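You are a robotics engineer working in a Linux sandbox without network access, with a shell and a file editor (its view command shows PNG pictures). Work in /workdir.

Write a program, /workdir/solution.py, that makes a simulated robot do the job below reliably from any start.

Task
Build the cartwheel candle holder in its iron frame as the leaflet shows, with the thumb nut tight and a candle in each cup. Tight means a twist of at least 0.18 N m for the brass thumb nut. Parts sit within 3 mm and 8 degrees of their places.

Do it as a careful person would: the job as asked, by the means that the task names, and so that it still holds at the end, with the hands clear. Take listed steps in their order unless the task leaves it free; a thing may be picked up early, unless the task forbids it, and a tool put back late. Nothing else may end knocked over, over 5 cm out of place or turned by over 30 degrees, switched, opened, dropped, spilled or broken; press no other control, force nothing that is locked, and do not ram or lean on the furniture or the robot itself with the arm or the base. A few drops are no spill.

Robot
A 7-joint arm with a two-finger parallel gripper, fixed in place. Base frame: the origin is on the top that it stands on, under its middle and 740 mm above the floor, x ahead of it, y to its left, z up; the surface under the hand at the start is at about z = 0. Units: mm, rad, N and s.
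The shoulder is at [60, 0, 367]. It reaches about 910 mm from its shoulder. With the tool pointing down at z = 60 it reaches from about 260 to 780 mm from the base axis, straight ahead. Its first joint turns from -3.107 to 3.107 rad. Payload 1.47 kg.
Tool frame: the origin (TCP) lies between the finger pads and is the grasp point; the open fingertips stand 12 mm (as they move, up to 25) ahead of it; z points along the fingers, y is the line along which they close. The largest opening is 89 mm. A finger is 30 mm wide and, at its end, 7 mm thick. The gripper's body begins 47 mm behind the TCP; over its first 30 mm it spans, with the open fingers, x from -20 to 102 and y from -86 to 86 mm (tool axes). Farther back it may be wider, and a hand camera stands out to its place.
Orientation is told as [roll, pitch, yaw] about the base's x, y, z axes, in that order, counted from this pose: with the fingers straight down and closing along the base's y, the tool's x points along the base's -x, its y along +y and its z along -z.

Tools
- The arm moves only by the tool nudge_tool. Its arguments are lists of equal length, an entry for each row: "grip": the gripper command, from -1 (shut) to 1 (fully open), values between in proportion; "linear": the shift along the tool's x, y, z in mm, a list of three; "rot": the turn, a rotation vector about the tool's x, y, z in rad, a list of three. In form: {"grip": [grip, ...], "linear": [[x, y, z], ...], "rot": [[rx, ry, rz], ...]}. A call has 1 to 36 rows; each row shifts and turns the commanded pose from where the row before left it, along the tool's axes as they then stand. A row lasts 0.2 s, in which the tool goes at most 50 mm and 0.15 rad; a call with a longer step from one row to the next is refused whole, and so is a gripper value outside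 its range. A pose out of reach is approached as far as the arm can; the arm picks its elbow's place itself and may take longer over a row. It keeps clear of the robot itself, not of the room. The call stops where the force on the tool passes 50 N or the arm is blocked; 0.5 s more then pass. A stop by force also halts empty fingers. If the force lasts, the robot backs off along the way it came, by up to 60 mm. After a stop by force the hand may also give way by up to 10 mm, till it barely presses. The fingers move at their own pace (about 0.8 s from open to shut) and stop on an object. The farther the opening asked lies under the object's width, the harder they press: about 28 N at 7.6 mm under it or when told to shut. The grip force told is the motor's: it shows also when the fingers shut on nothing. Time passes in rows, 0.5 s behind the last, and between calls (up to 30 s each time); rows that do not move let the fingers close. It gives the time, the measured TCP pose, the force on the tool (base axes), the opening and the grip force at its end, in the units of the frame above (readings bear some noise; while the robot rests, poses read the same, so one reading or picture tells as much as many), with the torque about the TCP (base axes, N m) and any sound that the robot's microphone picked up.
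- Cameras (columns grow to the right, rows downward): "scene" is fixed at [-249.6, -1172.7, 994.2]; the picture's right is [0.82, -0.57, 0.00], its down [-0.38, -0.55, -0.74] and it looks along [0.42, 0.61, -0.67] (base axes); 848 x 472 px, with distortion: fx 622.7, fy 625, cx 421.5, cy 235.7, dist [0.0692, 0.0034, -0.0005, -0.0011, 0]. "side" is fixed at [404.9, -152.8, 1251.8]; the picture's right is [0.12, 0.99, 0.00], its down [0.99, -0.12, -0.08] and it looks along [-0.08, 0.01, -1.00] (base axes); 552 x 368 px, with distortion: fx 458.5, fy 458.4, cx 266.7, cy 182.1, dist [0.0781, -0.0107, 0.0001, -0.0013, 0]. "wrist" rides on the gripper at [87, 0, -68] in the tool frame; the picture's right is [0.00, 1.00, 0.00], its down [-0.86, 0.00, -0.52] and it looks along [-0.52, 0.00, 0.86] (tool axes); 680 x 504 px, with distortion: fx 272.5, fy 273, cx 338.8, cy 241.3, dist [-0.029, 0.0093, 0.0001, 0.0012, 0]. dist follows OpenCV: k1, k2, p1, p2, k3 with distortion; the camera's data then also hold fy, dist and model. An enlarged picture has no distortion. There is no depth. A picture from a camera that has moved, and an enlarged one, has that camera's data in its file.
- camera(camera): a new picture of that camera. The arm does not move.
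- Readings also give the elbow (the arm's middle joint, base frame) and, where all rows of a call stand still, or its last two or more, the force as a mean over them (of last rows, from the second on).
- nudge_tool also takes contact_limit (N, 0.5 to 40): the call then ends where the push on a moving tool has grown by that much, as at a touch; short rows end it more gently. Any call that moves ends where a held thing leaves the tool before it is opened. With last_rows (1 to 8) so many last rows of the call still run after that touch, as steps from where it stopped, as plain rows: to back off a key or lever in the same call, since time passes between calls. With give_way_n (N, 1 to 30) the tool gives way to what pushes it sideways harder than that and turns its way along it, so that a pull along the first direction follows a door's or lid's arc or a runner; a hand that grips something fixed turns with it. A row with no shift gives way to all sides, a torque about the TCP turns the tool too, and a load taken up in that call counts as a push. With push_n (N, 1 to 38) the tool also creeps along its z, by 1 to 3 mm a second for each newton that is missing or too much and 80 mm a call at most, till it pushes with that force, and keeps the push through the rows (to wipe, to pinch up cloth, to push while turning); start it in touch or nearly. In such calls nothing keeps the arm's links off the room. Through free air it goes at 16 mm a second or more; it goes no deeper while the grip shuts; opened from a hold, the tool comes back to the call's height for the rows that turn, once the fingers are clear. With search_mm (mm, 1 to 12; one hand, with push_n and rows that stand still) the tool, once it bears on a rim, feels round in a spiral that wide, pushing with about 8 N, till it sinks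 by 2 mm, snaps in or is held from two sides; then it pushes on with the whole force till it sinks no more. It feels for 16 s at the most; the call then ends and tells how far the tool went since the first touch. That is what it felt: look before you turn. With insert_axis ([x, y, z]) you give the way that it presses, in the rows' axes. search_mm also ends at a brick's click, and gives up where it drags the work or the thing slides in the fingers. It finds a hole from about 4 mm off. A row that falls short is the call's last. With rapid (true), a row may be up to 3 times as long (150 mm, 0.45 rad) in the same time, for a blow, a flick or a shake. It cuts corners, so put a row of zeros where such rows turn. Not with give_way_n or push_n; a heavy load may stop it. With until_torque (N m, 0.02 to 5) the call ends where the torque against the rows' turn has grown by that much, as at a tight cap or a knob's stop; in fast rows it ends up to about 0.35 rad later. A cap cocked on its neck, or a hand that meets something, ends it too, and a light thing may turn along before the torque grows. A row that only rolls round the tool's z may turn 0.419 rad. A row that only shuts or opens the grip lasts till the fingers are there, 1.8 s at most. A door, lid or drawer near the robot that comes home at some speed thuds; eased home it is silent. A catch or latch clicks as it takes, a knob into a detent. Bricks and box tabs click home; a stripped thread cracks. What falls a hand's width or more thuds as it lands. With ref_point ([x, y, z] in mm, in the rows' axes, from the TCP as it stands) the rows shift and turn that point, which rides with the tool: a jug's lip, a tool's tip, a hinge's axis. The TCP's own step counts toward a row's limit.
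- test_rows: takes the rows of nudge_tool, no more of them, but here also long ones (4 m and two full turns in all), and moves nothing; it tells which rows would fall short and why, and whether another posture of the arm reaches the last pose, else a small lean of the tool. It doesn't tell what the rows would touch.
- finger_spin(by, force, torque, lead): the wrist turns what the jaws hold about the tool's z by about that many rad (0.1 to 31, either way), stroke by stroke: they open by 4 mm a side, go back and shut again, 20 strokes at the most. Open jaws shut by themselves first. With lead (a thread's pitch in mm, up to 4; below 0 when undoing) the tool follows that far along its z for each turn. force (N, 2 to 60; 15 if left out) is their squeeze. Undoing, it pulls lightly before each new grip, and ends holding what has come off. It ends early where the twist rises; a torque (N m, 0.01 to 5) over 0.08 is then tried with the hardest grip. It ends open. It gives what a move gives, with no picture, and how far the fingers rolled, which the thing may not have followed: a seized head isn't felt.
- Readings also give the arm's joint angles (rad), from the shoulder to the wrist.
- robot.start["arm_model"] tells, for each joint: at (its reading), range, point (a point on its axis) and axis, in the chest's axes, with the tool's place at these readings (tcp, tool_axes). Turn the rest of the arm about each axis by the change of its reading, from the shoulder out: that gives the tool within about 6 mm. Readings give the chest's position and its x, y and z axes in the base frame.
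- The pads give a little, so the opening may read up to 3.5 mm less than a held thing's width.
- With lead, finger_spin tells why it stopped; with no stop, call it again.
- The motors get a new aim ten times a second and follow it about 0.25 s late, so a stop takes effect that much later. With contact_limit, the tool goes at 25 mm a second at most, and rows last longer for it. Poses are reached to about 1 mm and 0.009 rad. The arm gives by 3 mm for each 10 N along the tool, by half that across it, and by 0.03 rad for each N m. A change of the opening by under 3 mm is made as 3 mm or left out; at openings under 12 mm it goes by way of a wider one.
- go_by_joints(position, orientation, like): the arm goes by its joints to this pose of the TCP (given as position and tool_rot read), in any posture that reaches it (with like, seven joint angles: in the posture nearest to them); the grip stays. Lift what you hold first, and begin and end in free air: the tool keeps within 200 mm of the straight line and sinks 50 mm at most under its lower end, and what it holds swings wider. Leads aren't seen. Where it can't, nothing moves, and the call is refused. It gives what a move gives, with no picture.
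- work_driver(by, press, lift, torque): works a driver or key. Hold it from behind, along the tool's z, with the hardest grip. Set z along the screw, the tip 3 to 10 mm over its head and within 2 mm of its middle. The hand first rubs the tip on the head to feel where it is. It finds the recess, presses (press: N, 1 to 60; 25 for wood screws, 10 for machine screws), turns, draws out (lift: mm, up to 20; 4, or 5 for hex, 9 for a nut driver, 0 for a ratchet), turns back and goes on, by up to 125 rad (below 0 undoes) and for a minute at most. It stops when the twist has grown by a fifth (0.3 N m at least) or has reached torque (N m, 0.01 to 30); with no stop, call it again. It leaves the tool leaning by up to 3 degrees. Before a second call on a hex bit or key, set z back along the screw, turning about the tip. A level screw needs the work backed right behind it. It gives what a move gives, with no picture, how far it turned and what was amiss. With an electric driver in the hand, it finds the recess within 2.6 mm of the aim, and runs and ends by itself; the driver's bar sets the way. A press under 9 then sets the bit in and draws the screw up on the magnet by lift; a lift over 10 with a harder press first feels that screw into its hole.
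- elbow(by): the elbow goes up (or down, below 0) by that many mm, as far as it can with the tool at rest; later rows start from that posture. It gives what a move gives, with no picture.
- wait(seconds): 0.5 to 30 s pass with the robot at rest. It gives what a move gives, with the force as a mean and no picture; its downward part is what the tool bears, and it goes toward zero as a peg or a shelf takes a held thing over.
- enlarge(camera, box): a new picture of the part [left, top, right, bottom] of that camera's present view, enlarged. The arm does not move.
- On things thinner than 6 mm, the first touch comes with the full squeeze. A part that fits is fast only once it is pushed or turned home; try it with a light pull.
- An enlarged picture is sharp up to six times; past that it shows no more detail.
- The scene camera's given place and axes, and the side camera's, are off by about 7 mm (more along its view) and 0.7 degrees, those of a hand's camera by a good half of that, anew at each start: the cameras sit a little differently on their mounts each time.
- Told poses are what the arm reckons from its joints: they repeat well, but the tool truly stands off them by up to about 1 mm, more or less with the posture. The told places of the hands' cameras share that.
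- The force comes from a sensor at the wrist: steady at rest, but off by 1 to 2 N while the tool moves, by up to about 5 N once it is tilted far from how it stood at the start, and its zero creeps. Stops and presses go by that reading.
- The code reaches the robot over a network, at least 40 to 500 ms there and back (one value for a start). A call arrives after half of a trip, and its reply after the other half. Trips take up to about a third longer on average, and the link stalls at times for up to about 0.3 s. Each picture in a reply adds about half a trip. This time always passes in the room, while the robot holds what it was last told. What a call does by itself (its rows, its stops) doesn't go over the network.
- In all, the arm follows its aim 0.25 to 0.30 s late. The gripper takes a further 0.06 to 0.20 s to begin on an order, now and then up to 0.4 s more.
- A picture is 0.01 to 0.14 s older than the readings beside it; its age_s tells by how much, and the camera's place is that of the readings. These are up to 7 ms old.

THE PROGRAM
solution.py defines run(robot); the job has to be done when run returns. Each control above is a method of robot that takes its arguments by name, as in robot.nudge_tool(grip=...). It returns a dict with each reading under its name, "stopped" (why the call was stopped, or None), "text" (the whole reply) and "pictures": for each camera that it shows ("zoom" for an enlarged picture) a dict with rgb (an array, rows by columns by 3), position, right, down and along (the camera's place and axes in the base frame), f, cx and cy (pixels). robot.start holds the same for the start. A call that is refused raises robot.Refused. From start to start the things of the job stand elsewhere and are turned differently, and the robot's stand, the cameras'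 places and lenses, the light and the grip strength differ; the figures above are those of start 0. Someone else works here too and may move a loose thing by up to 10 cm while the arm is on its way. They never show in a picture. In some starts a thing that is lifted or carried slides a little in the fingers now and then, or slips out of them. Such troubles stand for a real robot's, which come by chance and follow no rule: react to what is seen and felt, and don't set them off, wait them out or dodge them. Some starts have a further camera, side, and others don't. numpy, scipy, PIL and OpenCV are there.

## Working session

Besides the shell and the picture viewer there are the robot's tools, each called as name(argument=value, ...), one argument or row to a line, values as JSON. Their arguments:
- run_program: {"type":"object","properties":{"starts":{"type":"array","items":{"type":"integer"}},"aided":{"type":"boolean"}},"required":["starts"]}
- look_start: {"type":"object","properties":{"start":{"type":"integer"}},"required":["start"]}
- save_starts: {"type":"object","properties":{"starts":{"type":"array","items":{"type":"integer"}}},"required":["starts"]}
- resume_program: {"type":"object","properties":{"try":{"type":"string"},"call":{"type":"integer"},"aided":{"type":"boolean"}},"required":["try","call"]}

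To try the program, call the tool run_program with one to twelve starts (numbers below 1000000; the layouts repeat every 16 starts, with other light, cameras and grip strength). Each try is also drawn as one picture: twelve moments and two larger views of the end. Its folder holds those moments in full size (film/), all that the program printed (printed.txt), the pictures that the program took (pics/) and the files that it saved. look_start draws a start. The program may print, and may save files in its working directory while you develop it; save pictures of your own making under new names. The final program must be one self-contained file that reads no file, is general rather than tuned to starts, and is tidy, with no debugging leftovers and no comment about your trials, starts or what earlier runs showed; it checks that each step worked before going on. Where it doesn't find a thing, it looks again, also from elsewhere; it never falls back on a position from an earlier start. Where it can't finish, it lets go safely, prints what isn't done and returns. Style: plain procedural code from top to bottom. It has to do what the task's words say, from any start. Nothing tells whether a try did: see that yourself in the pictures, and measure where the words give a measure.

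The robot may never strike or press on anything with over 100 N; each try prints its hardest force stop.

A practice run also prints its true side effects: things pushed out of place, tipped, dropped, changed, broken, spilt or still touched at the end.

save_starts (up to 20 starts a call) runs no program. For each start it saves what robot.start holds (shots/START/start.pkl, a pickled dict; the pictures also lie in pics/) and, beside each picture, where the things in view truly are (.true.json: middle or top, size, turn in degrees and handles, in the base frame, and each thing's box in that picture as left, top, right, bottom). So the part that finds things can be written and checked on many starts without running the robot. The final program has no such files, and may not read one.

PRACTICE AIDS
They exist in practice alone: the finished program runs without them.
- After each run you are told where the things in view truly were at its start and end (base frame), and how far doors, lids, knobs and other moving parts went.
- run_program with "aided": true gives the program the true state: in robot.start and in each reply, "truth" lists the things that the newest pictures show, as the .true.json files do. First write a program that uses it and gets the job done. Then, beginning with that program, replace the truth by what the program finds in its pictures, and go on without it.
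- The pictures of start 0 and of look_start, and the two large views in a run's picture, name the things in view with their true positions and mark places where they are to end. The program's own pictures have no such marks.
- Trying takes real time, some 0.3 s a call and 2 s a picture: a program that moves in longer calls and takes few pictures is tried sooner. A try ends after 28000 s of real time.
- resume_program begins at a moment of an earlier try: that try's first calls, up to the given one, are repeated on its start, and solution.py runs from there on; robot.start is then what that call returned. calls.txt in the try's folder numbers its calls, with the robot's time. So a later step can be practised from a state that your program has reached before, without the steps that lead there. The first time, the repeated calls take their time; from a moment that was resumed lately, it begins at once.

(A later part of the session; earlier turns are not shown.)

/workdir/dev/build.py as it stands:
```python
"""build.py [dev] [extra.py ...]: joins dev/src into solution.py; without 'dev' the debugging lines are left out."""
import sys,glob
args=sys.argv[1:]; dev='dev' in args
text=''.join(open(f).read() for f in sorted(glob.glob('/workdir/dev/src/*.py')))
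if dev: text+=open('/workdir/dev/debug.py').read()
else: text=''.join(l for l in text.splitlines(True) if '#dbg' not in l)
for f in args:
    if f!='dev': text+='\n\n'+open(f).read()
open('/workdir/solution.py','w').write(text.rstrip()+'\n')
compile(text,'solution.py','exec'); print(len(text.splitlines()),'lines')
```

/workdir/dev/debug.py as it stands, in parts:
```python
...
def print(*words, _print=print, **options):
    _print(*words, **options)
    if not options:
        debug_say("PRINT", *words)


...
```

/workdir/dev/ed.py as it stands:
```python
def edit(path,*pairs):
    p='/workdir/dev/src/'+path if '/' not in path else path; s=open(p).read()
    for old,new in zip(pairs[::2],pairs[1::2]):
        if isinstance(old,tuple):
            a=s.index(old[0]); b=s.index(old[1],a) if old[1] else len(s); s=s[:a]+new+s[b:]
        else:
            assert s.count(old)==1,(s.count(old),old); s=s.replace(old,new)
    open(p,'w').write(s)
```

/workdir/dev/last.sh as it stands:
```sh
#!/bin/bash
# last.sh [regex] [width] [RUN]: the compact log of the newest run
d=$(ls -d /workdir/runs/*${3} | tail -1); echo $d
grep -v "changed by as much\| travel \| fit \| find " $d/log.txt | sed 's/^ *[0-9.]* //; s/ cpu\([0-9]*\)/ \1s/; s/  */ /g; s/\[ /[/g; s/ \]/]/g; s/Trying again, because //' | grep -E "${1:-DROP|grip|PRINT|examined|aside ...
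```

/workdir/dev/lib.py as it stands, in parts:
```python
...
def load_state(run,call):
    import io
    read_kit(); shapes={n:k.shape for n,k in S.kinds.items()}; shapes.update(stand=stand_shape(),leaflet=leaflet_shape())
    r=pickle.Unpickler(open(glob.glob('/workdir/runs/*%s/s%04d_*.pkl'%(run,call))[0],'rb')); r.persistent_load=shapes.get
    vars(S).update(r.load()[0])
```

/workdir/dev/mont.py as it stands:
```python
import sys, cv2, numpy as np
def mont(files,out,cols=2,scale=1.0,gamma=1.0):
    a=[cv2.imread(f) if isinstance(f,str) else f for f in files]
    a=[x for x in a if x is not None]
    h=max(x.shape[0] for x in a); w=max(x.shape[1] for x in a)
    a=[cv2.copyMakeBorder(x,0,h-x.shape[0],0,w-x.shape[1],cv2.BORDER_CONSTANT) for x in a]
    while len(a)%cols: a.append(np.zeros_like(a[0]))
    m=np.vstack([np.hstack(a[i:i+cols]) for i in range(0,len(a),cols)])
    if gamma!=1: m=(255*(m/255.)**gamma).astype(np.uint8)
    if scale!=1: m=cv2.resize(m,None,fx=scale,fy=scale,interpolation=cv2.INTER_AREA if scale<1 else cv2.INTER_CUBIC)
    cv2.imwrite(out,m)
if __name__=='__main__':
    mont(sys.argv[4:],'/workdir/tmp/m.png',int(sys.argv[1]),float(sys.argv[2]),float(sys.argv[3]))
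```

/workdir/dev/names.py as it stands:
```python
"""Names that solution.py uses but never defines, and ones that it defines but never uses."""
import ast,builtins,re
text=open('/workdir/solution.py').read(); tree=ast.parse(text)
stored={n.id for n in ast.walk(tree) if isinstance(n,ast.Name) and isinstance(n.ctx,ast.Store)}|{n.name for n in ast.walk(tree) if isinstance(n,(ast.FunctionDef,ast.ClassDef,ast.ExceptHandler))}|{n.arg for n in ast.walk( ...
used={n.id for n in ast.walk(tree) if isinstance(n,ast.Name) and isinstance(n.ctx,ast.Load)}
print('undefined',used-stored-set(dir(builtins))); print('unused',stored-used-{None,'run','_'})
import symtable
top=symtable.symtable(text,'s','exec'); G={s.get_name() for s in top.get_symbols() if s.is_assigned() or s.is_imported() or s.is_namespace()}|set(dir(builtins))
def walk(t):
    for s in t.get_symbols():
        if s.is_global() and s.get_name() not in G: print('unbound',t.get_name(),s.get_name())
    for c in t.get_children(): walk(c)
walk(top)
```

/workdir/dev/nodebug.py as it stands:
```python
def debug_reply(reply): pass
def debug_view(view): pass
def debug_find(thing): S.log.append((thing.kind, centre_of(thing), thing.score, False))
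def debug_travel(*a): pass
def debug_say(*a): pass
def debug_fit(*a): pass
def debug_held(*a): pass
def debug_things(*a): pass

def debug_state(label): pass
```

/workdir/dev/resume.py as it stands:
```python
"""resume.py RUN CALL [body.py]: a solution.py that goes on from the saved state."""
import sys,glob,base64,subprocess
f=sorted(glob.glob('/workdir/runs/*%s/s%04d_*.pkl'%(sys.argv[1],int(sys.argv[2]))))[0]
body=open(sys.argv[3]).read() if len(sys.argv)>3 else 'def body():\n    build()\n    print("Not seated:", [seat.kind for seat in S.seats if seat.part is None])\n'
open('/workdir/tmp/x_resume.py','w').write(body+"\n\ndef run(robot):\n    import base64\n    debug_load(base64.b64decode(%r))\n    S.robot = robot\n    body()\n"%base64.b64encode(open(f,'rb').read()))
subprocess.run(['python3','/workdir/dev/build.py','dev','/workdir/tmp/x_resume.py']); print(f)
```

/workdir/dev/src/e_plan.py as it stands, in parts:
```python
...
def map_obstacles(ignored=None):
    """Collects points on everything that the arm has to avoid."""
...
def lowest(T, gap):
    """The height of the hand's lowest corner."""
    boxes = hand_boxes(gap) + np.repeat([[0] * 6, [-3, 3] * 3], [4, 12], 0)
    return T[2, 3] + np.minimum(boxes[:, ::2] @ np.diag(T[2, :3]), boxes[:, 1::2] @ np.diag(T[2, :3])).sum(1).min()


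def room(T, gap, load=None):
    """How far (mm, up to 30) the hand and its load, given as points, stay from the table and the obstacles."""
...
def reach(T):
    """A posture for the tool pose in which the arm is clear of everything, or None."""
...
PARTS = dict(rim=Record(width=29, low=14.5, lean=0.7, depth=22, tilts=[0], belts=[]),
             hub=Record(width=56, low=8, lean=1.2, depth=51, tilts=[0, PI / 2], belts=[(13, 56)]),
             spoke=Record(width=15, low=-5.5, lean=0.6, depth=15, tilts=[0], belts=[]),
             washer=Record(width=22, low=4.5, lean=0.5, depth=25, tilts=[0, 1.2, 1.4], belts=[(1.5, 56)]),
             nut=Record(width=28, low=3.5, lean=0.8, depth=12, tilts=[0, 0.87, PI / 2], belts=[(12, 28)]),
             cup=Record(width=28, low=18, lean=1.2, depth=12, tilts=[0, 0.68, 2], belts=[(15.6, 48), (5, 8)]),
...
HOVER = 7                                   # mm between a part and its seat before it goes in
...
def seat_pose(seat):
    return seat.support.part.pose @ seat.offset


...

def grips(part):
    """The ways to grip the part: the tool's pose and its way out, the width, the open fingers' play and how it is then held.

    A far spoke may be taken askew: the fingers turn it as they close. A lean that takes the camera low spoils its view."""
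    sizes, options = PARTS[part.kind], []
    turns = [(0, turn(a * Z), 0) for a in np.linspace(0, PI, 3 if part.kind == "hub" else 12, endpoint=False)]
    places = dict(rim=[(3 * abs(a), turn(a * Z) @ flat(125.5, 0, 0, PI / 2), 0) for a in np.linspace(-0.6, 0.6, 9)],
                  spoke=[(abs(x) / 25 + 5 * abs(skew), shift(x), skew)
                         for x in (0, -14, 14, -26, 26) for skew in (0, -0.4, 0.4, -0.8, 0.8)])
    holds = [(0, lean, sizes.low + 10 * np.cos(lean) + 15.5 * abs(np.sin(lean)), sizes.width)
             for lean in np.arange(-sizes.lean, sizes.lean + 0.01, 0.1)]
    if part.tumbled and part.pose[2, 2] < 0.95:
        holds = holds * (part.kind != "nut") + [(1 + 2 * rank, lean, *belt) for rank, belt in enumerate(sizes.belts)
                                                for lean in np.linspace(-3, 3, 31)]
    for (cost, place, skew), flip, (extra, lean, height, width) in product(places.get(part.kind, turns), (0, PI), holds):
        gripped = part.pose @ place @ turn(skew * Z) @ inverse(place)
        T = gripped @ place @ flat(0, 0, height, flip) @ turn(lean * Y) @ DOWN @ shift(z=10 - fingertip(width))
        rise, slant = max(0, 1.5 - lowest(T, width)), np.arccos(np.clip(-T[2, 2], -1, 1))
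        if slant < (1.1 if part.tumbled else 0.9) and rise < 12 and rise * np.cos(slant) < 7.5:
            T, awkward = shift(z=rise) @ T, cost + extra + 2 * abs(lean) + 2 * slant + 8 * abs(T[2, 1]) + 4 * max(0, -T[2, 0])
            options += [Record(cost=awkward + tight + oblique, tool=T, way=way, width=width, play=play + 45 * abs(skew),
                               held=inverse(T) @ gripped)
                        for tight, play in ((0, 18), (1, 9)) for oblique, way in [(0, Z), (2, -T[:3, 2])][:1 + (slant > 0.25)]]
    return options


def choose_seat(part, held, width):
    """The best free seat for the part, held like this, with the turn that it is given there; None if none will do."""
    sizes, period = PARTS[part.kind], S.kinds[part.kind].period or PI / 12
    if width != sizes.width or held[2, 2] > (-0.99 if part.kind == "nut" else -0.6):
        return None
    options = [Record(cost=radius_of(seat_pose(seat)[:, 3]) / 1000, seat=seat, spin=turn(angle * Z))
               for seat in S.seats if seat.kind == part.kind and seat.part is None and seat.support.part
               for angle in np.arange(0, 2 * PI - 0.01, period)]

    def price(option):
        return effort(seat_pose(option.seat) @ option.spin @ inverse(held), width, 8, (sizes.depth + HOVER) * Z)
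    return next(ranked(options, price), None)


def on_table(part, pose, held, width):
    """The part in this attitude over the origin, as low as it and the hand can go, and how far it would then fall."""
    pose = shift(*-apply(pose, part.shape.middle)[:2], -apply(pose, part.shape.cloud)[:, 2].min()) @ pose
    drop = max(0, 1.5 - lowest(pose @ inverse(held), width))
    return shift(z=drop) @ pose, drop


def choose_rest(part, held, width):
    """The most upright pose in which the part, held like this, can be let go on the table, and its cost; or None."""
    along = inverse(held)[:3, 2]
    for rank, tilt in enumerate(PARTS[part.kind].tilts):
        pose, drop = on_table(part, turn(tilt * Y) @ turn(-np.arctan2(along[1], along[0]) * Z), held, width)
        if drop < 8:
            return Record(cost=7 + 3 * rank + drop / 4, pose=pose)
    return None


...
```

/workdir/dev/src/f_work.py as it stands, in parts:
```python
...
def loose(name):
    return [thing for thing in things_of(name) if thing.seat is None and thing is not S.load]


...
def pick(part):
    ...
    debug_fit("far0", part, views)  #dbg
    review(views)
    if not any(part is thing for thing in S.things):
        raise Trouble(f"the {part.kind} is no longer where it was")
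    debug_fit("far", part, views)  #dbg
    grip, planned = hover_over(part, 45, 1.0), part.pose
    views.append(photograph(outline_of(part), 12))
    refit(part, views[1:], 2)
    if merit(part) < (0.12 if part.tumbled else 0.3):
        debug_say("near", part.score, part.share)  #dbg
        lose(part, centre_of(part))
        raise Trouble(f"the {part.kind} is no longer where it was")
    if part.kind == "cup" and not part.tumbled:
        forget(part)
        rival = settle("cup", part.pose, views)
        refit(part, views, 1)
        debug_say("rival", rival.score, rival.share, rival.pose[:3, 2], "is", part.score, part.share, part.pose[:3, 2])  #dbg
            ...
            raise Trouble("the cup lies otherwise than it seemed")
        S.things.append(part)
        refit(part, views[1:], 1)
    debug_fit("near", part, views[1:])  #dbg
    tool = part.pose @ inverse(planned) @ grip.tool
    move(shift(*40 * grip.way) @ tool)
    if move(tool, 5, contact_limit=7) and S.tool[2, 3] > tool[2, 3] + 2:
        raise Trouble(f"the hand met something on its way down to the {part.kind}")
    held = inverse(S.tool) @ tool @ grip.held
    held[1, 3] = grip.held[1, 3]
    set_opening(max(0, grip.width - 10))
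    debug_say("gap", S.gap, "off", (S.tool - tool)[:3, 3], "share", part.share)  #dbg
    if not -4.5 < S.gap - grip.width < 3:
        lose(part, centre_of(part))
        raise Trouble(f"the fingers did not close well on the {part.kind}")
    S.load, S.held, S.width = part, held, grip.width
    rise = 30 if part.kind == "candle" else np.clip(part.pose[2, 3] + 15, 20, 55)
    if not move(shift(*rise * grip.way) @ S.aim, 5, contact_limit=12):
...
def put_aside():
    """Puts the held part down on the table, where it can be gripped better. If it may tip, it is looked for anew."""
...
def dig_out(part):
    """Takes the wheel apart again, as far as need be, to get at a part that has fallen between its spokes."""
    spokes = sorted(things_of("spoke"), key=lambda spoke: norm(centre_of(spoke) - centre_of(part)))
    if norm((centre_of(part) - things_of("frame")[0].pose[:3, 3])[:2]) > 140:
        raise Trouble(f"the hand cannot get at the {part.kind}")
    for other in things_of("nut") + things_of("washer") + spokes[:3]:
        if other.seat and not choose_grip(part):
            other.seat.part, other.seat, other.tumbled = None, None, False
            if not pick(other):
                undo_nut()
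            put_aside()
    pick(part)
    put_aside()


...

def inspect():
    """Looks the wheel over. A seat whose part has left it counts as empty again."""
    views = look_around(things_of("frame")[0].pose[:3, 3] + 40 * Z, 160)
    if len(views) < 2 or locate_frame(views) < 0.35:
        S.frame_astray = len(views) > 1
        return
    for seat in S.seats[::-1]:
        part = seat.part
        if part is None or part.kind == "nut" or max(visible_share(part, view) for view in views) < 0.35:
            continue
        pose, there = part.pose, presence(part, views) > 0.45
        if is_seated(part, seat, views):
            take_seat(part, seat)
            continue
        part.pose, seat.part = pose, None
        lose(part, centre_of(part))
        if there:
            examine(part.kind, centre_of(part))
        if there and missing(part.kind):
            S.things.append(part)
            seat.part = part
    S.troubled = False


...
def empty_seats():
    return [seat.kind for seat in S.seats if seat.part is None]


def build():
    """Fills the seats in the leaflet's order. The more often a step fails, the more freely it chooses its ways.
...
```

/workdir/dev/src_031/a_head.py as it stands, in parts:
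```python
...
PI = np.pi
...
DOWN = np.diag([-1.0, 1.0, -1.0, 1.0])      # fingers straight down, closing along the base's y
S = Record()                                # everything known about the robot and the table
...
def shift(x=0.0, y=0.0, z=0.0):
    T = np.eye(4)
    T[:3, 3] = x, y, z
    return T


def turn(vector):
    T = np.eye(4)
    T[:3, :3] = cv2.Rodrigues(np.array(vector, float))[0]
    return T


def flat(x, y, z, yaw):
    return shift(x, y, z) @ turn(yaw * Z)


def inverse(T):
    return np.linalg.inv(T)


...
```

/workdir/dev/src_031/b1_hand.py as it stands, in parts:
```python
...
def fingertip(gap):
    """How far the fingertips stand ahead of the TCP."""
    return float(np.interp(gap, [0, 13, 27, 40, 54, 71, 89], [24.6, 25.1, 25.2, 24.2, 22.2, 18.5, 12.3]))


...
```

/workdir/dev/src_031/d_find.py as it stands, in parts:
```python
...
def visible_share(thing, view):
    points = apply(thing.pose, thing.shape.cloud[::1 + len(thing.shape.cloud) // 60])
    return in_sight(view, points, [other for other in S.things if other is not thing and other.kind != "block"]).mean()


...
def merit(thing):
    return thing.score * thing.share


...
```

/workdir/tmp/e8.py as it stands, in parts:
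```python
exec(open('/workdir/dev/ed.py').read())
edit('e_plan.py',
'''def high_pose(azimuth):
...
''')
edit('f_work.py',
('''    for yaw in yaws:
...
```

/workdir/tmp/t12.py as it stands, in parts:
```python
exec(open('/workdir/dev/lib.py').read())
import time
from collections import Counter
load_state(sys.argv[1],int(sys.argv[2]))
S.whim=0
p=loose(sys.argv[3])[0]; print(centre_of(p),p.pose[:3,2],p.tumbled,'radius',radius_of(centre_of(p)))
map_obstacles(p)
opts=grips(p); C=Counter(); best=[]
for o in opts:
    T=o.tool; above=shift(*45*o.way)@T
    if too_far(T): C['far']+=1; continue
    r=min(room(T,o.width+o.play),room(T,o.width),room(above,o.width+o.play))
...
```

```bash
cd /workdir; cat > tmp/e1.py <<'E'
exec(open('/workdir/dev/ed.py').read())
edit('e_plan.py',
('    sizes, options = PARTS[part.kind], []\n    turns','        rise, slant = max(0'),
'''    sizes, options = PARTS[part.kind], []
    turns = [(abs(x) / 2, turn(a * Z) @ shift(x), 0)
             for a in np.linspace(0, PI, 3 if part.kind == "hub" else 12, endpoint=False) for x in (0, -8, 8)]
    places = dict(rim=[(3 * abs(a), turn(a * Z) @ flat(125.5, 0, 0, PI / 2), 0) for a in np.linspace(-0.6, 0.6, 9)],
                  spoke=[(abs(x) / 25 + 5 * abs(skew), shift(x), skew)
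                         for x in (0, -14, 14, -26, 26) for skew in (0, -0.4, 0.4, -0.8, 0.8)])
    for (cost, place, skew), flip, (extra, hold, width) in product(places.get(part.kind, turns), (0, PI), holds(part)):
        gripped = part.pose @ place @ turn(skew * Z) @ inverse(place)
        T = gripped @ place @ turn(flip * Z) @ hold @ DOWN @ shift(z=10 - fingertip(width))
''',
'    sizes, options = PARTS[part.kind], []\n    turns = [','    options = []\n    turns = [',
'cost + extra + 2 * abs(lean) + 2 * slant','cost + extra + 2 * slant',
'def grips(part):','''def holds(part):
    """The poses on the part, each with its cost and width, at which the fingers may pinch it."""
    sizes, found = PARTS[part.kind], []
    toppled = part.tumbled and part.pose[2, 2] < 0.95
    if toppled and part.kind == "nut":
        found += [(8, shift(z=11) @ turn(side * X), 22) for side in (-PI / 2, PI / 2)]
    else:
        found += [(2 * abs(lean), shift(z=sizes.low + 10 * np.cos(lean) + 15.5 * abs(np.sin(lean))) @ turn(lean * Y), sizes.width)
                  for lean in np.arange(-sizes.lean, sizes.lean + 0.01, 0.1)]
    return found + [(1 + 2 * rank + 2 * abs(lean), shift(z=height) @ turn(lean * Y), width)
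                    for rank, (height, width) in enumerate(sizes.belts) for lean in np.linspace(-3, 3, 31) if toppled]


def grips(part):''',
'''    if width != sizes.width or held[2, 2] > (-0.99 if part.kind == "nut" else -0.6):''',
'''    if width != sizes.width or held[2, 2] > -0.6 or part.kind == "nut" and (held[2, 2] > -0.99 or abs(held[0, 3]) > 4):''',
)
edit('f_work.py',
'    if merit(part) < (0.12 if part.tumbled else 0.3):','    if part.seat is None and merit(part) < (0.12 if part.tumbled else 0.3):',
'''    held = inverse(S.tool) @ tool @ grip.held
''','''    if part.seat:
        part.seat.part, part.seat = None, None
    held = inverse(S.tool) @ tool @ grip.held
''',
'            other.seat.part, other.seat, other.tumbled = None, None, False\n','            other.tumbled = False\n',
'''        if part is None or part.kind == "nut" or max(visible_share(part, view) for view in views) < 0.35:''',
'''        if part is None or part.kind == "nut" or is_locked(seat) or max(visible_share(part, view) for view in views) < 0.35:''',
'def inspect():','''def is_locked(seat):
    """Whether a later part lies on the one in this seat."""
    above = dict(rim="spoke", hub="spoke", spoke="washer", washer="nut").get(seat.kind)
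    return any(other.part and (other.kind == above or other.support is seat) for other in S.seats)


def inspect():''',
)
E
python3 tmp/e1.py; python3 dev/build.py dev; python3 dev/names.py; export OMP_NUM_THREADS=1 OPENBLAS_NUM_THREADS=1; python3 tmp/t12.py 031_start12 524 nut | tail -8;  python3 tmp/t12.py 031_start13 535 cup | tail -8; python3 tmp/t12.py 031_start14 474 cup | tail -8
```

```text
1911 lines
undefined set()
unused {'debug_overlay', 'debug_load'}
Counter({'room': 900})
6.768716812133789 room 11.8 18 28 [0.65 0.1  2.52] -0.54
6.768716812133789 room 13.8 18 28 [0.65 0.1  2.52] -0.54
6.768716812133789 room 13.5 18 28 [ 0.65  0.1  -0.62] -0.54
6.768716812133789 room 15.5 18 28 [ 0.65  0.1  -0.62] -0.54
6.780178070068359 room 12.2 18 28 [ 0.4  -0.23  2.42] -0.17
6.780178070068359 room 14.2 18 28 [ 0.4  -0.23  2.42] -0.17
3.589043378829956 None
Counter({'room': 5564})
2.4746636526925236 room 5.4 9 8 [-0.01 -0.03 -0.93] -0.83
2.6184004919869572 room 9.4 9 8 [-0.01 -0.03 -0.91] -0.83
2.7069076265607563 room 8.4 18 8 [-0.01 -0.03 -0.91] -0.83
2.9228286743164062 room 7.6 18 28 [-0.37 -0.09 -0.51] -0.96
2.9228286743164062 room 9.6 18 28 [-0.37 -0.09 -0.51] -0.96
2.9228286743164062 room 8.6 9 28 [-0.37 -0.09 -0.51] -0.96
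23.199350595474243 None
-6.125980377197266 ok 14.5 9 8 [-0.41  0.08 -1.72] 0.94
-6.125980377197266 ok 16.5 9 8 [-0.41  0.08 -1.72] 0.94
-6.125980377197266 ok 16.2 9 8 [-0.41  0.08  1.42] 0.94
-0.8335310254778179 ok 9.2 18 8 [ 0.26 -0.03  1.42] 0.94
-1.798597935267857 ok 9.2 18 8 [ 0.46 -0.05  1.42] 0.86
-3.816875457763672 ok 9.2 18 8 [ 0.66 -0.08  1.43] 0.74
-0.7145677839006694 ok 9.2 18 8 [ 0.42 -0.19  1.17] 0.86
31.96572470664978 (np.float64(23.008314727258472), 8, 18, array([0., 0., 1.]), array([ 0.46, -0.05,  1.42]))
```

```bash
cd /workdir; cat tmp/upto.py; cat > tmp/upto2.py <<'E'
def body():
    S.failures = 1
    kind = empty_seats()[0]
    S.seats = [seat for seat in S.seats if seat.part or list(PARTS).index(seat.kind) <= list(PARTS).index(kind)]
    build()
    print("Not seated:", empty_seats())
E
python3 dev/resume.py 031_start12 524 tmp/upto2.py
```

```text
def body():
    empty = [seat for seat in S.seats if seat.part is None]
    S.seats = [seat for seat in S.seats if seat.part or seat.kind == empty[0].kind]
    global tighten_nut
    tighten_nut = lambda: 0.3
    build()
    print("Not seated:", [seat.kind for seat in S.seats if seat.part is None])
1926 lines
/workdir/runs/031_start12/s0524_nut.pkl
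```

resume_program(
  try="031_start12",
  call=524,
)

```text
start 12: the program ran to its end; ended at 1469 s after 57 calls; force stops 0; side effects: wheel thumb nut is still touched; picture: runs/034_start12/film.png
truly, at the start (base frame, mm): iron wheel frame middle [345.0, -191.0, 32.0], turned 2.0 degrees; curved rim piece middle [264.0, 50.0, 13.0], turned 88.0 degrees; brass candle cup middle [382.0, -417.0, 28.0], turned -101.0 degrees; beeswax candle middle [451.0, -430.0, 56.0], turned -101.0 degrees; curved rim piece middle [631.0, 161.0, 13.0], turned -178.0 degrees; brass candle cup middle [11.0, -411.0, 18.0], turned 109.0 degrees; beeswax candle middle [436.0, -508.0, 56.0], turned -101.0 degrees; curved rim piece middle [300.0, 150.0, 13.0], turned 90.0 degrees; brass candle cup middle [318.0, -615.0, 17.0], turned 131.0 degrees; beeswax candle middle [421.0, -587.0, 56.0], turned -101.0 degrees; slotted wheel hub middle [217.0, 334.0, 13.0], turned 129.0 degrees; wheel spoke middle [224.0, -396.0, 8.0], turned 5.0 degrees; wheel spoke middle [215.0, -455.0, 8.0], turned 10.0 degrees; wheel spoke middle [75.0, -218.0, 8.0], turned -117.0 degrees; wheel spoke middle [215.0, -566.0, 8.0], turned 4.0 degrees; wheel spoke middle [319.0, -694.0, 8.0], turned -164.0 degrees
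truly, at the end (base frame, mm): iron wheel frame middle [345.0, -191.0, 32.0], turned 2.0 degrees; curved rim piece middle [291.0, -107.0, 26.0], turned 122.0 degrees; brass candle cup middle [382.0, -417.0, 28.0], turned -101.0 degrees; beeswax candle middle [451.0, -430.0, 56.0], turned -101.0 degrees; curved rim piece middle [299.0, -279.0, 26.0], turned -118.0 degrees; brass candle cup middle [11.0, -411.0, 18.0], turned 109.0 degrees; beeswax candle middle [436.0, -508.0, 56.0], turned -101.0 degrees; curved rim piece middle [444.0, -188.0, 26.0], turned 2.0 degrees; brass candle cup middle [318.0, -615.0, 17.0], turned 131.0 degrees; beeswax candle middle [421.0, -587.0, 56.0], turned -101.0 degrees; slotted wheel hub middle [345.0, -191.0, 26.0], turned 61.0 degrees; wheel spoke middle [285.0, -229.0, 32.0], turned 32.0 degrees; wheel spoke middle [404.0, -154.0, 32.0], turned 32.0 degrees; wheel spoke middle [347.0, -261.0, 32.0], turned -88.0 degrees; wheel spoke middle [140.0, -440.0, 8.0], turned 91.0 degrees; wheel spoke middle [283.0, -158.0, 32.0], turned -28.0 degrees
Trying again, because there is no room to put the nut down.
Trying again, because there is no room to put the nut down.
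Trying again, because there is no room to put the nut down.
Trying again, because there is no room to put the nut down.
Trying again, because there is no room to put the nut down.
Trying again, because there is no room to put the nut down.
Trying again, because there is no room to put the nut down.
Trying again, because there is no room to put the nut down.
Trying again, because there is no room to put the nut down.
Trying again, because there is no room to put the nut down.
Trying again, because there is no room to put the nut down.
Trying again, because there is no room to put the nut down.
Trying again, because there is no room to put the nut down.
Trying again, because there is no room to put the nut down.
Not seated: ['spoke', 'washer', 'nut']
```

```bash
cd /workdir; dev/last.sh "grip|PRINT|examined|aside|gone|near|gap .* off|seated|stopped" 150 | grep -v " try " | head -16; ls runs/034_start12/*.pkl | grep "/s0" | head -4; cat > tmp/t16.py <<'E'
exec(open('/workdir/dev/lib.py').read())
load_state(sys.argv[1],int(sys.argv[2]))
p=S.load; map_obstacles(p); print(S.held,S.width,S.gap)
rest=choose_rest(p,S.held,S.width); print(rest)
T=flat(400,200,0,0)@rest.pose@inverse(S.held); print(T, room(T,S.width),room(T,S.width+18),lowest(T,S.width),lowest(T,S.width+18))
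E
```

```text
/workdir/runs/034_start12
c525 p170 39s grip washer [343.89 -191.15 45.65] cost 7.03 play 18 [-0. 0. 0.12]
c527 p171 62s grip washer [343.89 -191.15 45.65] cost 7.03 play 18 [-0. 0. 0.12]
c532 p172 62s gap 20.4 off [-0.01 -0.12 -0.01] share 0.79
c533 p172 63s aside washer [499.92 49.98 0.] axis [0. 0. 1.] slant 0.0
c538 p172 75s grip spoke [408.68 -225.09 32.57] cost 7.83 play 18 [0.02 -0.2 0.09]
c540 p173 84s grip spoke [408.68 -225.09 32.57] cost 7.83 play 18 [0.02 -0.2 0.09]
c545 p174 84s gap 14.8 off [0.06 0.35 -0.18] share 0.85
c546 p174 84s aside spoke [139.9 -440. 7.5] axis [0. 0. 1.] slant 0.2
c551 p174 94s grip nut [421.76 -214.88 14.81] cost 22.63 play 18 [0.28 -0.36 0.79]
c553 p175 97s grip nut [421.21 -215.37 14.81] cost 22.38 play 18 [0.28 -0.36 0.79]
c558 p176 97s gap 22.0 off [-0.75 -0.13 -0.19] share 0.83
c559 p176 98s PRINT there is no room to put the nut down.
c560 p176 98s PRINT there is no room to put the nut down.
c564 p176 98s PRINT there is no room to put the nut down.
c565 p176 98s PRINT there is no room to put the nut down.
runs/034_start12/s0524_nut.pkl
runs/034_start12/s0559_spoke.pkl
runs/034_start12/s0560_spoke.pkl
runs/034_start12/s0564_spoke.pkl
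```

```bash
cd /workdir; cat > tmp/e1.py <<'E'
exec(open('/workdir/dev/ed.py').read())
edit('e_plan.py',
'    drop = max(0, 1.5 - lowest(pose @ inverse(held), width))\n','    drop = max(0, *[1.5 - lowest(pose @ inverse(held), width + play) for play in (0, 18)])\n',
'        if drop < 8:\n','        if drop < 8 and abs((pose @ inverse(held))[2, 1]) < 0.4:\n',
)
E
python3 tmp/e1.py; python3 dev/build.py dev; export OMP_NUM_THREADS=1 OPENBLAS_NUM_THREADS=1; python3 tmp/t16.py 034_start12 559; cat > tmp/upto3.py <<'E'
def body():
    S.failures = 1
    put_aside()
    build()
    print("Not seated:", empty_seats())
E
python3 dev/resume.py 034_start12 559 tmp/upto3.py
```

```text
1911 lines
[[ -0.26   0.97   0.    -0.79]
 [  0.01  -0.     1.   -11.22]
 [  0.97   0.26  -0.    18.69]
 [  0.     0.     0.     1.  ]] 22 22.0
namespace(cost=13.0, pose=array([[  0.  ,   0.  ,   1.  , -11.  ],
       [ -0.26,   0.97,   0.  ,   0.  ],
       [ -0.97,  -0.26,   0.  ,  13.98],
       [  0.  ,   0.  ,   0.  ,   1.  ]]))
[[  0.     1.    -0.   400.31]
 [  1.    -0.    -0.   200.76]
 [ -0.    -0.    -1.    32.62]
 [  0.     0.     0.     1.  ]] 7.37156632337426 8.294973435896395 7.37156632337426 8.294973435896395
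1925 lines
/workdir/runs/034_start12/s0559_spoke.pkl
```

resume_program(
  try="034_start12",
  call=559,
)

```text
start 12: the program ran to its end; ended at 1838 s after 172 calls; force stops 0; side effects: none; picture: runs/035_start12/film.png
truly, at the start (base frame, mm): iron wheel frame middle [345.0, -191.0, 32.0], turned 2.0 degrees; curved rim piece middle [264.0, 50.0, 13.0], turned 88.0 degrees; brass candle cup middle [382.0, -417.0, 28.0], turned -101.0 degrees; beeswax candle middle [451.0, -430.0, 56.0], turned -101.0 degrees; curved rim piece middle [631.0, 161.0, 13.0], turned -178.0 degrees; brass candle cup middle [11.0, -411.0, 18.0], turned 109.0 degrees; beeswax candle middle [436.0, -508.0, 56.0], turned -101.0 degrees; curved rim piece middle [300.0, 150.0, 13.0], turned 90.0 degrees; brass candle cup middle [318.0, -615.0, 17.0], turned 131.0 degrees; beeswax candle middle [421.0, -587.0, 56.0], turned -101.0 degrees; slotted wheel hub middle [217.0, 334.0, 13.0], turned 129.0 degrees; wheel spoke middle [224.0, -396.0, 8.0], turned 5.0 degrees; wheel spoke middle [215.0, -455.0, 8.0], turned 10.0 degrees; wheel spoke middle [75.0, -218.0, 8.0], turned -117.0 degrees; wheel spoke middle [215.0, -566.0, 8.0], turned 4.0 degrees; wheel spoke middle [319.0, -694.0, 8.0], turned -164.0 degrees
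truly, at the end (base frame, mm): iron wheel frame middle [345.0, -190.0, 32.0], turned 2.0 degrees; curved rim piece middle [291.0, -106.0, 26.0], turned 122.0 degrees; brass candle cup middle [382.0, -417.0, 28.0], turned -101.0 degrees; beeswax candle middle [451.0, -430.0, 56.0], turned -101.0 degrees; curved rim piece middle [298.0, -279.0, 26.0], turned -118.0 degrees; brass candle cup middle [11.0, -411.0, 18.0], turned 109.0 degrees; beeswax candle middle [436.0, -508.0, 56.0], turned -101.0 degrees; curved rim piece middle [444.0, -187.0, 26.0], turned 2.0 degrees; brass candle cup middle [318.0, -615.0, 17.0], turned 131.0 degrees; beeswax candle middle [421.0, -587.0, 56.0], turned -101.0 degrees; slotted wheel hub middle [345.0, -191.0, 26.0], turned 61.0 degrees; wheel spoke middle [285.0, -228.0, 32.0], turned 32.0 degrees; wheel spoke middle [404.0, -153.0, 32.0], turned 32.0 degrees; wheel spoke middle [347.0, -261.0, 32.0], turned -88.0 degrees; wheel spoke middle [407.0, -224.0, 32.0], turned 152.0 degrees; wheel spoke middle [283.0, -158.0, 32.0], turned -28.0 degrees
The nut took a twist of 0.27 N m.
Not seated: []
```

```bash
cd /workdir; dev/last.sh "grip|PRINT|examined|aside|gone|near|gap .* off|seated|stopped" 150 | grep -v " try " | head -40;  python3 dev/resume.py 031_start13 535 tmp/upto2.py
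```

```text
/workdir/runs/035_start12
c560 p176 1s aside nut [474.4 169.53 13.98] axis [0.5 -0.87 0.] slant 0.0
c565 p176 2s grip spoke [139.9 -440. 7.5] cost 0.44 play 18 [0. -0. -0.17]
c568 p177 5s grip spoke [139.74 -439.67 7.5] cost 0.44 play 18 [0. -0. -0.17]
c573 p178 5s gap 14.8 off [0.42 -0.23 -0.11] share 0.79
c585 p182 8s seated? 0.83 0.94 [0.19 -0.1 0.95] 0.0
c591 p185 11s seated? 0.82 0.86 [0.09 1.32 0.53] 0.01
c591 p185 11s seated? 0.79 0.84 [0.99 0.86 0.67] 0.01
c591 p185 11s seated? 0.83 0.84 [0.15 -0.09 0.07] 0.02
c591 p185 11s seated? 0.79 0.81 [0.63 1.55 0.55] 0.02
c591 p185 12s seated? 0.81 0.86 [0.99 1.25 0.66] 0.01
c591 p185 12s seated? 0.84 0.85 [-1.28 0.41 0.17] 0.02
c591 p185 15s grip washer [499.9 50. 6.5] cost 0.36 play 18 [0. -0. 0.08]
c593 p186 16s grip washer [499.55 49.11 6.5] cost 0.36 play 18 [0. -0. 0.08]
c598 p187 16s gap 21.6 off [-0.32 0.24 0.64] share 0.91
c610 p191 20s seated? 0.83 0.66 [-0.75 0.15 0.29] 0.0
c623 p196 35s examined nut [479.95 162.51 14.41] axis [0.5 -0.87 0.07] 0.73 0.6
c623 p196 48s grip nut [479.95 162.51 14.41] cost 15.19 play 18 [0.28 0.16 1.71]
c625 p197 53s grip nut [480.11 162.5 14.41] cost 15.21 play 18 [0.27 0.16 1.72]
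c630 p198 53s gap 27.6 off [0.42 0.09 0.43] share 0.86
c631 p198 53s aside nut [487.18 164.2 6.84] axis [-0.66 -0.38 0.64] slant 0.33
c646 p203 67s examined nut [479.66 159.15 15.15] axis [-0.59 -0.45 0.66] 0.84 0.82
c646 p203 70s grip nut [479.66 159.15 15.15] cost 4.74 play 18 [0.25 -0.81 0.23]
c648 p204 72s grip nut [480.33 158.5 15.15] cost 4.78 play 18 [0.23 -0.81 0.2]
c653 p205 72s gap 28.0 off [-0.39 -0.4 -0.15] share 0.62
c718 p207 75s stopped: stopped in row 9: the torque grew by the amount asked; the commanded pose is now the measu
c725 p208 76s seated? 0.9 0.86 [0.37 -0. 0.29] 0.01
c725 p208 76s PRINT The nut took a twist of 0.27 N m.
c732 p211 78s PRINT Not seated: []
1926 lines
/workdir/runs/031_start13/s0535_cup.pkl
```

resume_program(
  try="031_start13",
  call=535,
)

```text
start 13: the program ran to its end; ended at 3125 s after 512 calls; force stops 0; side effects: none; picture: runs/036_start13/film.png
truly, at the start (base frame, mm): iron wheel frame middle [280.0, 153.0, 32.0], turned 47.0 degrees; curved rim piece middle [132.0, 292.0, 13.0], turned 135.0 degrees; brass candle cup middle [710.0, 42.0, 18.0], turned -133.0 degrees; beeswax candle middle [541.0, 67.0, 56.0], turned -45.0 degrees; curved rim piece middle [84.0, 340.0, 13.0], turned 135.0 degrees; brass candle cup middle [454.0, 46.0, 17.0], turned -84.0 degrees; beeswax candle middle [598.0, 11.0, 56.0], turned -45.0 degrees; curved rim piece middle [37.0, 400.0, 13.0], turned 134.0 degrees; brass candle cup middle [731.0, -104.0, 18.0], turned 12.0 degrees; beeswax candle middle [654.0, -46.0, 56.0], turned -45.0 degrees; slotted wheel hub middle [27.0, 555.0, 13.0], turned -78.0 degrees; wheel spoke middle [373.0, -77.0, 8.0], turned 15.0 degrees; wheel spoke middle [508.0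, 185.0, 8.0], turned 139.0 degrees; wheel spoke middle [335.0, -318.0, 8.0], turned -172.0 degrees; wheel spoke middle [285.0, -144.0, 8.0], turned 146.0 degrees; wheel spoke middle [465.0, -158.0, 8.0], turned 156.0 degrees
truly, at the end (base frame, mm): iron wheel frame middle [275.0, 149.0, 32.0], turned 47.0 degrees; curved rim piece middle [178.0, 171.0, 26.0], turned 167.0 degrees; brass candle cup middle [361.0, 241.0, 45.0], turned 46.0 degrees; beeswax candle middle [541.0, 67.0, 56.0], turned -45.0 degrees; curved rim piece middle [305.0, 54.0, 26.0], turned -73.0 degrees; brass candle cup middle [252.0, 420.0, 18.0], turned -45.0 degrees; beeswax candle middle [597.0, 11.0, 56.0], turned -45.0 degrees; curved rim piece middle [343.0, 222.0, 26.0], turned 47.0 degrees; brass candle cup middle [312.0, 29.0, 45.0], turned 138.0 degrees; beeswax candle middle [653.0, -46.0, 56.0], turned -45.0 degrees; slotted wheel hub middle [276.0, 149.0, 26.0], turned 170.0 degrees; wheel spoke middle [260.0, 80.0, 32.0], turned 76.0 degrees; wheel spoke middle [291.0, 218.0, 32.0], turned -103.0 degrees; wheel spoke middle [223.0, 196.0, 32.0], turned 137.0 degrees; wheel spoke middle [208.0, 127.0, 32.0], turned -163.0 degrees; wheel spoke middle [328.0, 101.0, 32.0], turned 137.0 degrees
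The nut took a twist of 0.25 N m.
Not seated: ['cup']
```

```bash
cd /workdir; dev/last.sh "grip|PRINT|examined|aside|gone|near|gap .* off|seated|stopped|frame" 140 036_start13 | grep -v " try " | head -90
```

```text
/workdir/runs/036_start13
c536 p137 84s grip nut [280.85 152.05 63.2] cost 7.12 play 18 [0. -0. 0.06]
c538 p138 109s grip nut [280.85 152.05 63.2] cost 7.12 play 18 [0. -0. 0.06]
c543 p139 109s gap 27.6 off [-0.62 0.94 -0.22] share 0.8
c616 p139 110s aside nut [260. 399.9 0.] axis [0. 0. 1.] slant 0.0
c621 p139 163s grip washer [281.06 152.12 45.7] cost 7.12 play 18 [0. -0. -0.04]
c623 p140 187s grip washer [281.06 152.12 45.7] cost 7.12 play 18 [0. -0. -0.04]
c628 p141 187s gap 20.4 off [0.4 0.14 0.44] share 0.77
c629 p141 188s aside washer [440.01 -240.13 0.] axis [0. 0. 1.] slant 0.0
c634 p141 213s grip spoke [229.2 199.4 32.25] cost 8.07 play 18 [0. -0. -1.56]
c636 p142 221s grip spoke [229.2 199.4 32.25] cost 7.93 play 18 [0. -0. -1.56]
c641 p143 221s gap 15.2 off [0.26 -0.32 -0.35] share 0.74
c642 p143 224s aside spoke [-100. 419.9 7.5] axis [0. 0. 1.] slant 0.0
c648 p143 254s grip cup [234.83 228.66 16.78] cost 11.41 play 18 [0.16 -0.43 -1.5]
c650 p144 261s grip cup [234.84 228. 16.61] cost 11.4 play 18 [0.16 -0.43 -1.5]
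c655 p145 261s gap 28.0 off [0.18 -0.69 1.7] share 0.59
c656 p145 262s aside cup [200. 469.9 0.] axis [0. 0. 1.] slant 0.6
c664 p145 266s grip spoke [-100. 419.9 7.5] cost 1.05 play 18 [0. -0. 0.49]
c666 p146 267s grip spoke [-99.79 418.18 7.5] cost 1.46 play 18 [0. -0. 0.48]
c671 p147 267s gap 14.8 off [-0.51 0.21 -1.01] share 0.85
c676 p149 269s frame 0.77 [-2.67 -1.4 0.77] [0.65 -0.26 -4.04]
c688 p151 270s frame 0.72 [-0.15 -0.14 0.88] [4.67 2.63 -0.54]
c688 p151 270s seated? 0.89 0.64 [-0.12 -0.24 1.15] 0.02
c695 p154 273s frame 0.61 [0.18 -0.96 -0.16] [0.43 -5.8 2.25]
c695 p154 273s seated? 0.67 0.85 [-0.76 0.06 -0.4] 0.01
c695 p154 274s seated? 0.5 0.86 [-0.85 0.25 0.73] 0.04
c695 p154 274s seated? 0.7 0.7 [0.92 -0.25 0.63] 0.05
c695 p154 274s seated? 0.81 0.76 [-0.17 -0.79 0.44] 0.04
c695 p154 275s seated? 0.64 0.78 [1.18 -0.82 -0.67] 0.02
c695 p154 275s seated? 0.71 0.69 [-0.76 0.07 1.38] 0.03
c695 p154 276s seated? 0.78 0.71 [0.23 1.49 0.74] 0.04
c695 p154 276s seated? 0.71 0.74 [-0.4 0.23 -0.16] 0.02
c695 p154 278s grip washer [440. -240.1 6.5] cost 0.39 play 18 [0. -0. 0.03]
c697 p155 280s grip washer [439.07 -241.02 6.5] cost 0.39 play 18 [0. -0. 0.03]
c702 p156 280s gap 21.6 off [-0.34 -0.87 -0.46] share 0.92
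c707 p158 282s frame 0.75 [0.21 0.36 0.13] [5.83 -0.17 -0.41]
c715 p160 283s frame 0.7 [-0.43 -0.49 -0.09] [1.73 1.59 -4.88]
c715 p160 283s seated? 0.7 0.49 [-0.15 0.18 0.5] 0.0
c715 p160 286s grip nut [260.98 401.69 11.] cost 0.38 play 18 [0. 0. -0.08]
c717 p161 287s grip nut [261.06 400.3 11.] cost 0.39 play 18 [0. 0. -0.07]
c722 p162 287s gap 28.0 off [0.25 0.41 -0.22] share 0.82
c726 p164 289s frame 0.75 [0.33 0.18 -0.08] [4.24 -1.65 3.99]
c791 p164 289s stopped: stopped in row 3: the torque grew by the amount asked; the commanded pose is now the measu
c801 p165 289s frame 0.65 [-1.32 -0.53 0.46] [1.54 2.2 -1.59]
c801 p165 289s seated? 0.76 0.81 [0.1 0.04 0.53] 0.01
c801 p165 289s PRINT The nut took a twist of 0.25 N m.
c811 p170 301s examined cup [200.57 469.41 18.] axis [0. 0. 1.] 0.78 0.63
c811 p170 352s grip cup [200.57 469.41 18.] cost 7.0 play 18 [-0. -0. -0.03]
c813 p171 367s grip cup [201.12 468.43 16.82] cost 7.0 play 18 [-0. -0. -0.03]
c818 p172 369s gap 28.8 off [-0.12 0.26 0.13] share 0.94
c819 p172 370s aside cup [220. 439.9 0.] axis [0. 0. 1.] slant 0.0
c827 p172 425s grip cup [220. 439.9 18.] cost 7.01 play 18 [0. -0. 0.09]
c829 p173 443s grip cup [220.41 441.01 16.84] cost 7.01 play 18 [0. -0. 0.09]
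c834 p174 446s gap 28.8 off [0.85 0.31 -0.24] share 0.94
c835 p174 446s aside cup [220. 439.9 0.] axis [0. 0. 1.] slant 0.0
c843 p174 499s grip cup [220. 439.9 18.] cost 7.05 play 18 [-0. -0. -0.17]
c845 p175 517s grip cup [221.38 439.53 17.01] cost 7.18 play 18 [-0. -0. -0.17]
c850 p176 521s gap 28.8 off [0.51 -0.2 -0.62] share 0.94
c851 p176 521s aside cup [220. 439.9 0.] axis [0. 0. 1.] slant 0.01
c859 p176 571s grip cup [220. 439.9 18.] cost 7.13 play 18 [0. -0. 0.33]
c861 p177 590s grip cup [221.47 439.83 16.73] cost 7.5 play 18 [0. -0. 0.34]
c866 p178 593s gap 28.4 off [0.29 -0.45 0.38] share 0.95
c867 p178 593s aside cup [220. 439.9 0.] axis [0. 0. 1.] slant 0.0
c875 p178 649s grip cup [220. 439.9 18.] cost 7.13 play 18 [-0. -0. -1.16]
c877 p179 664s grip cup [219.49 439.91 17.] cost 7.37 play 18 [-0. -0. -0.9]
c882 p180 668s gap 29.2 off [0.22 0.09 0.19] share 0.95
c883 p180 668s aside cup [220. 439.9 0.] axis [0. 0. 1.] slant 0.0
c891 p180 720s grip cup [220. 439.9 18.] cost 7.22 play 18 [-0. -0. -1.55]
c893 p181 735s grip cup [218.67 440.68 17.02] cost 7.25 play 18 [-0. -0. -1.55]
c898 p182 739s gap 28.0 off [0.32 -0.02 0.16] share 0.95
c899 p182 739s aside cup [220. 439.9 0.] axis [0. 0. 1.] slant 0.01
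c907 p182 785s grip cup [220. 439.9 18.] cost 7.14 play 18 [-0. -0. -1.22]
c909 p183 800s grip cup [217.65 440.53 16.96] cost 7.56 play 18 [-0. -0. -1.49]
c914 p184 804s gap 28.8 off [0.14 0.08 -0.52] share 0.94
c915 p184 804s aside cup [220. 439.9 0.] axis [0. 0. 1.] slant 0.0
c923 p184 848s grip cup [220. 439.9 18.] cost 7.24 play 18 [-0. -0. -0.43]
c925 p185 863s grip cup [219.77 439.81 16.98] cost 7.45 play 18 [-0. -0. -0.17]
c930 p186 866s gap 29.2 off [0.76 0.07 0.78] share 0.95
c931 p186 866s aside cup [240. 439.9 0.] axis [0. 0. 1.] slant 0.0
c939 p186 903s grip cup [240. 439.9 18.] cost 7.01 play 18 [0. -0. 0.03]
c941 p187 919s grip cup [239.65 439.98 16.75] cost 7.82 play 18 [-0. -0. -0.23]
c946 p188 923s gap 28.0 off [-0.71 0.24 1.27] share 0.94
c947 p188 923s aside cup [250. 419.9 0.] axis [0. 0. 1.] slant 0.0
c955 p188 964s grip cup [250. 419.9 18.] cost 7.33 play 18 [-0. 0. -1.6]
c957 p189 976s grip cup [249. 420.39 16.88] cost 7.38 play 18 [-0. 0. -1.61]
c962 p190 980s gap 28.0 off [-0.01 0.07 -0.04] share 0.95
c963 p190 981s aside cup [250. 419.9 0.] axis [0. 0. 1.] slant 0.01
c971 p190 1016s grip cup [250. 419.9 18.] cost 7.27 play 18 [-0. 0. -2.05]
c973 p191 1029s grip cup [250.35 420.86 16.92] cost 7.95 play 18 [-0. 0. -2.31]
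c978 p192 1031s gap 28.8 off [0.32 0.18 -0.21] share 0.94
```

```bash
cd /workdir; ls runs/036_start13/ | grep -v "^v\|^s0\|^s1\|^f[0-9]" ; ls runs/036_start13/film; ls runs/036_start13/s0*cup.pkl | head -5
```

```text
calls.txt
film
film.png
log.txt
pics
printed.txt
solution.py
00_0s.png
01_100s.png
02_172s.png
03_267s.png
04_451s.png
05_698s.png
06_1082s.png
07_1429s.png
08_1793s.png
09_2123s.png
10_2636s.png
11_3125s.png
runs/036_start13/s0535_cup.pkl
runs/036_start13/s0800_cup.pkl
runs/036_start13/s0823_cup.pkl
runs/036_start13/s0839_cup.pkl
runs/036_start13/s0855_cup.pkl
```

View /workdir/runs/036_start13/film.png

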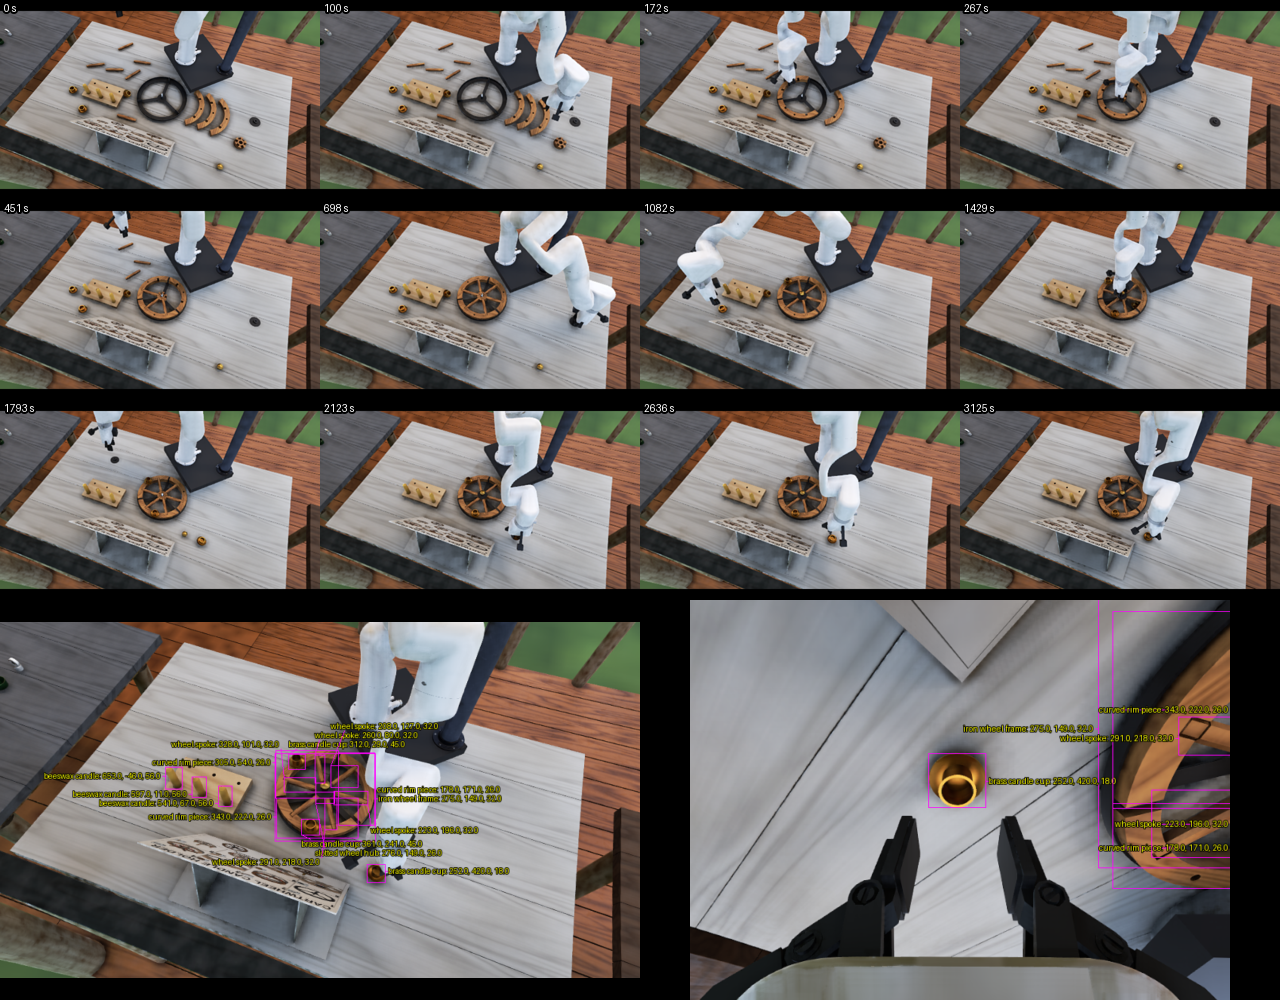

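```bash
cd /workdir; export OMP_NUM_THREADS=1 OPENBLAS_NUM_THREADS=1; cat > tmp/t17.py <<'E'
exec(open('/workdir/dev/lib.py').read())
from collections import Counter
load_state(sys.argv[1],int(sys.argv[2])); kind=sys.argv[3]
seat=[s for s in S.seats if s.kind==kind and s.part is None and s.support.part][0]
P=seat_pose(seat); print(P[:3,3])
p=loose(kind)[0]; p.tumbled=False; map_obstacles(p)
for (c,hold,w) in holds(p):
    C=Counter(); best=-99
    for a in np.arange(0,2*PI,PI/12):
        T=P@turn(a*Z)@hold@DOWN@shift(z=10-fingertip(w)); above=shift(z=PARTS[kind].depth+HOVER)@T
        r=min(room(T,w+8),room(T,w),room(above,w+8)); best=max(best,r)
        k='room' if r<.5 else 'reach' if reach(T) is None or reach(above) is None else 'jump' if np.abs(reach(T)-reach(above)).max()>.8 else 'ok'
        C[k]+=1
    print(round(c/2,1),dict(C),round(float(best),1))
E
python3 tmp/t17.py 036_start13 823 cup; python3 tmp/t17.py 031_start13 535 cup | head -30
```

```text
[153.56 178.16  27.78]
1.2 {'room': 24} -15.1
1.1 {'room': 24} -11.6
1.0 {'room': 24} -11.9
0.9 {'room': 24} -8.3
0.8 {'room': 24} -3.7
0.7 {'room': 24} -2.7
0.6 {'room': 24} -2.3
0.5 {'room': 24} -0.5
0.4 {'room': 24} -1.2
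0.3 {'room': 24} -1.6
0.2 {'room': 24} -0.9
0.1 {'room': 24} -1.4
0.0 {'room': 24} -4.4
0.1 {'room': 24} -1.4
0.2 {'room': 24} -0.9
0.3 {'room': 24} -1.6
0.4 {'room': 24} -1.2
0.5 {'room': 24} -0.5
0.6 {'room': 24} -1.4
0.7 {'room': 24} -1.6
0.8 {'room': 24} -0.8
0.9 {'room': 24} -1.6
1.0 {'room': 24} -0.6
1.1 {'room': 24} -2.6
1.2 {'room': 24} -2.7
[157.26 180.41  27.07]
1.2 {'room': 24} -15.6
1.1 {'room': 24} -9.4
1.0 {'room': 24} -9.9
0.9 {'room': 24} -8.3
0.8 {'room': 24} -3.5
0.7 {'room': 24} -3.0
0.6 {'room': 24} -2.3
0.5 {'room': 23, 'ok': 1} 2.0
0.4 {'room': 23, 'ok': 1} 0.9
0.3 {'room': 23, 'ok': 1} 2.0
0.2 {'room': 23, 'ok': 1} 1.1
0.1 {'room': 23, 'jump': 1} 1.7
0.0 {'room': 24} -1.2
0.1 {'room': 23, 'jump': 1} 1.7
0.2 {'room': 23, 'ok': 1} 1.1
0.3 {'room': 23, 'ok': 1} 2.0
0.4 {'room': 23, 'ok': 1} 0.9
0.5 {'room': 23, 'ok': 1} 2.0
0.6 {'room': 23, 'ok': 1} 2.0
0.7 {'room': 23, 'ok': 1} 0.8
0.8 {'room': 23, 'ok': 1} 1.9
0.9 {'room': 23, 'ok': 1} 1.0
1.0 {'room': 24} -1.6
1.1 {'room': 24} -1.1
1.2 {'room': 24} -2.3
```

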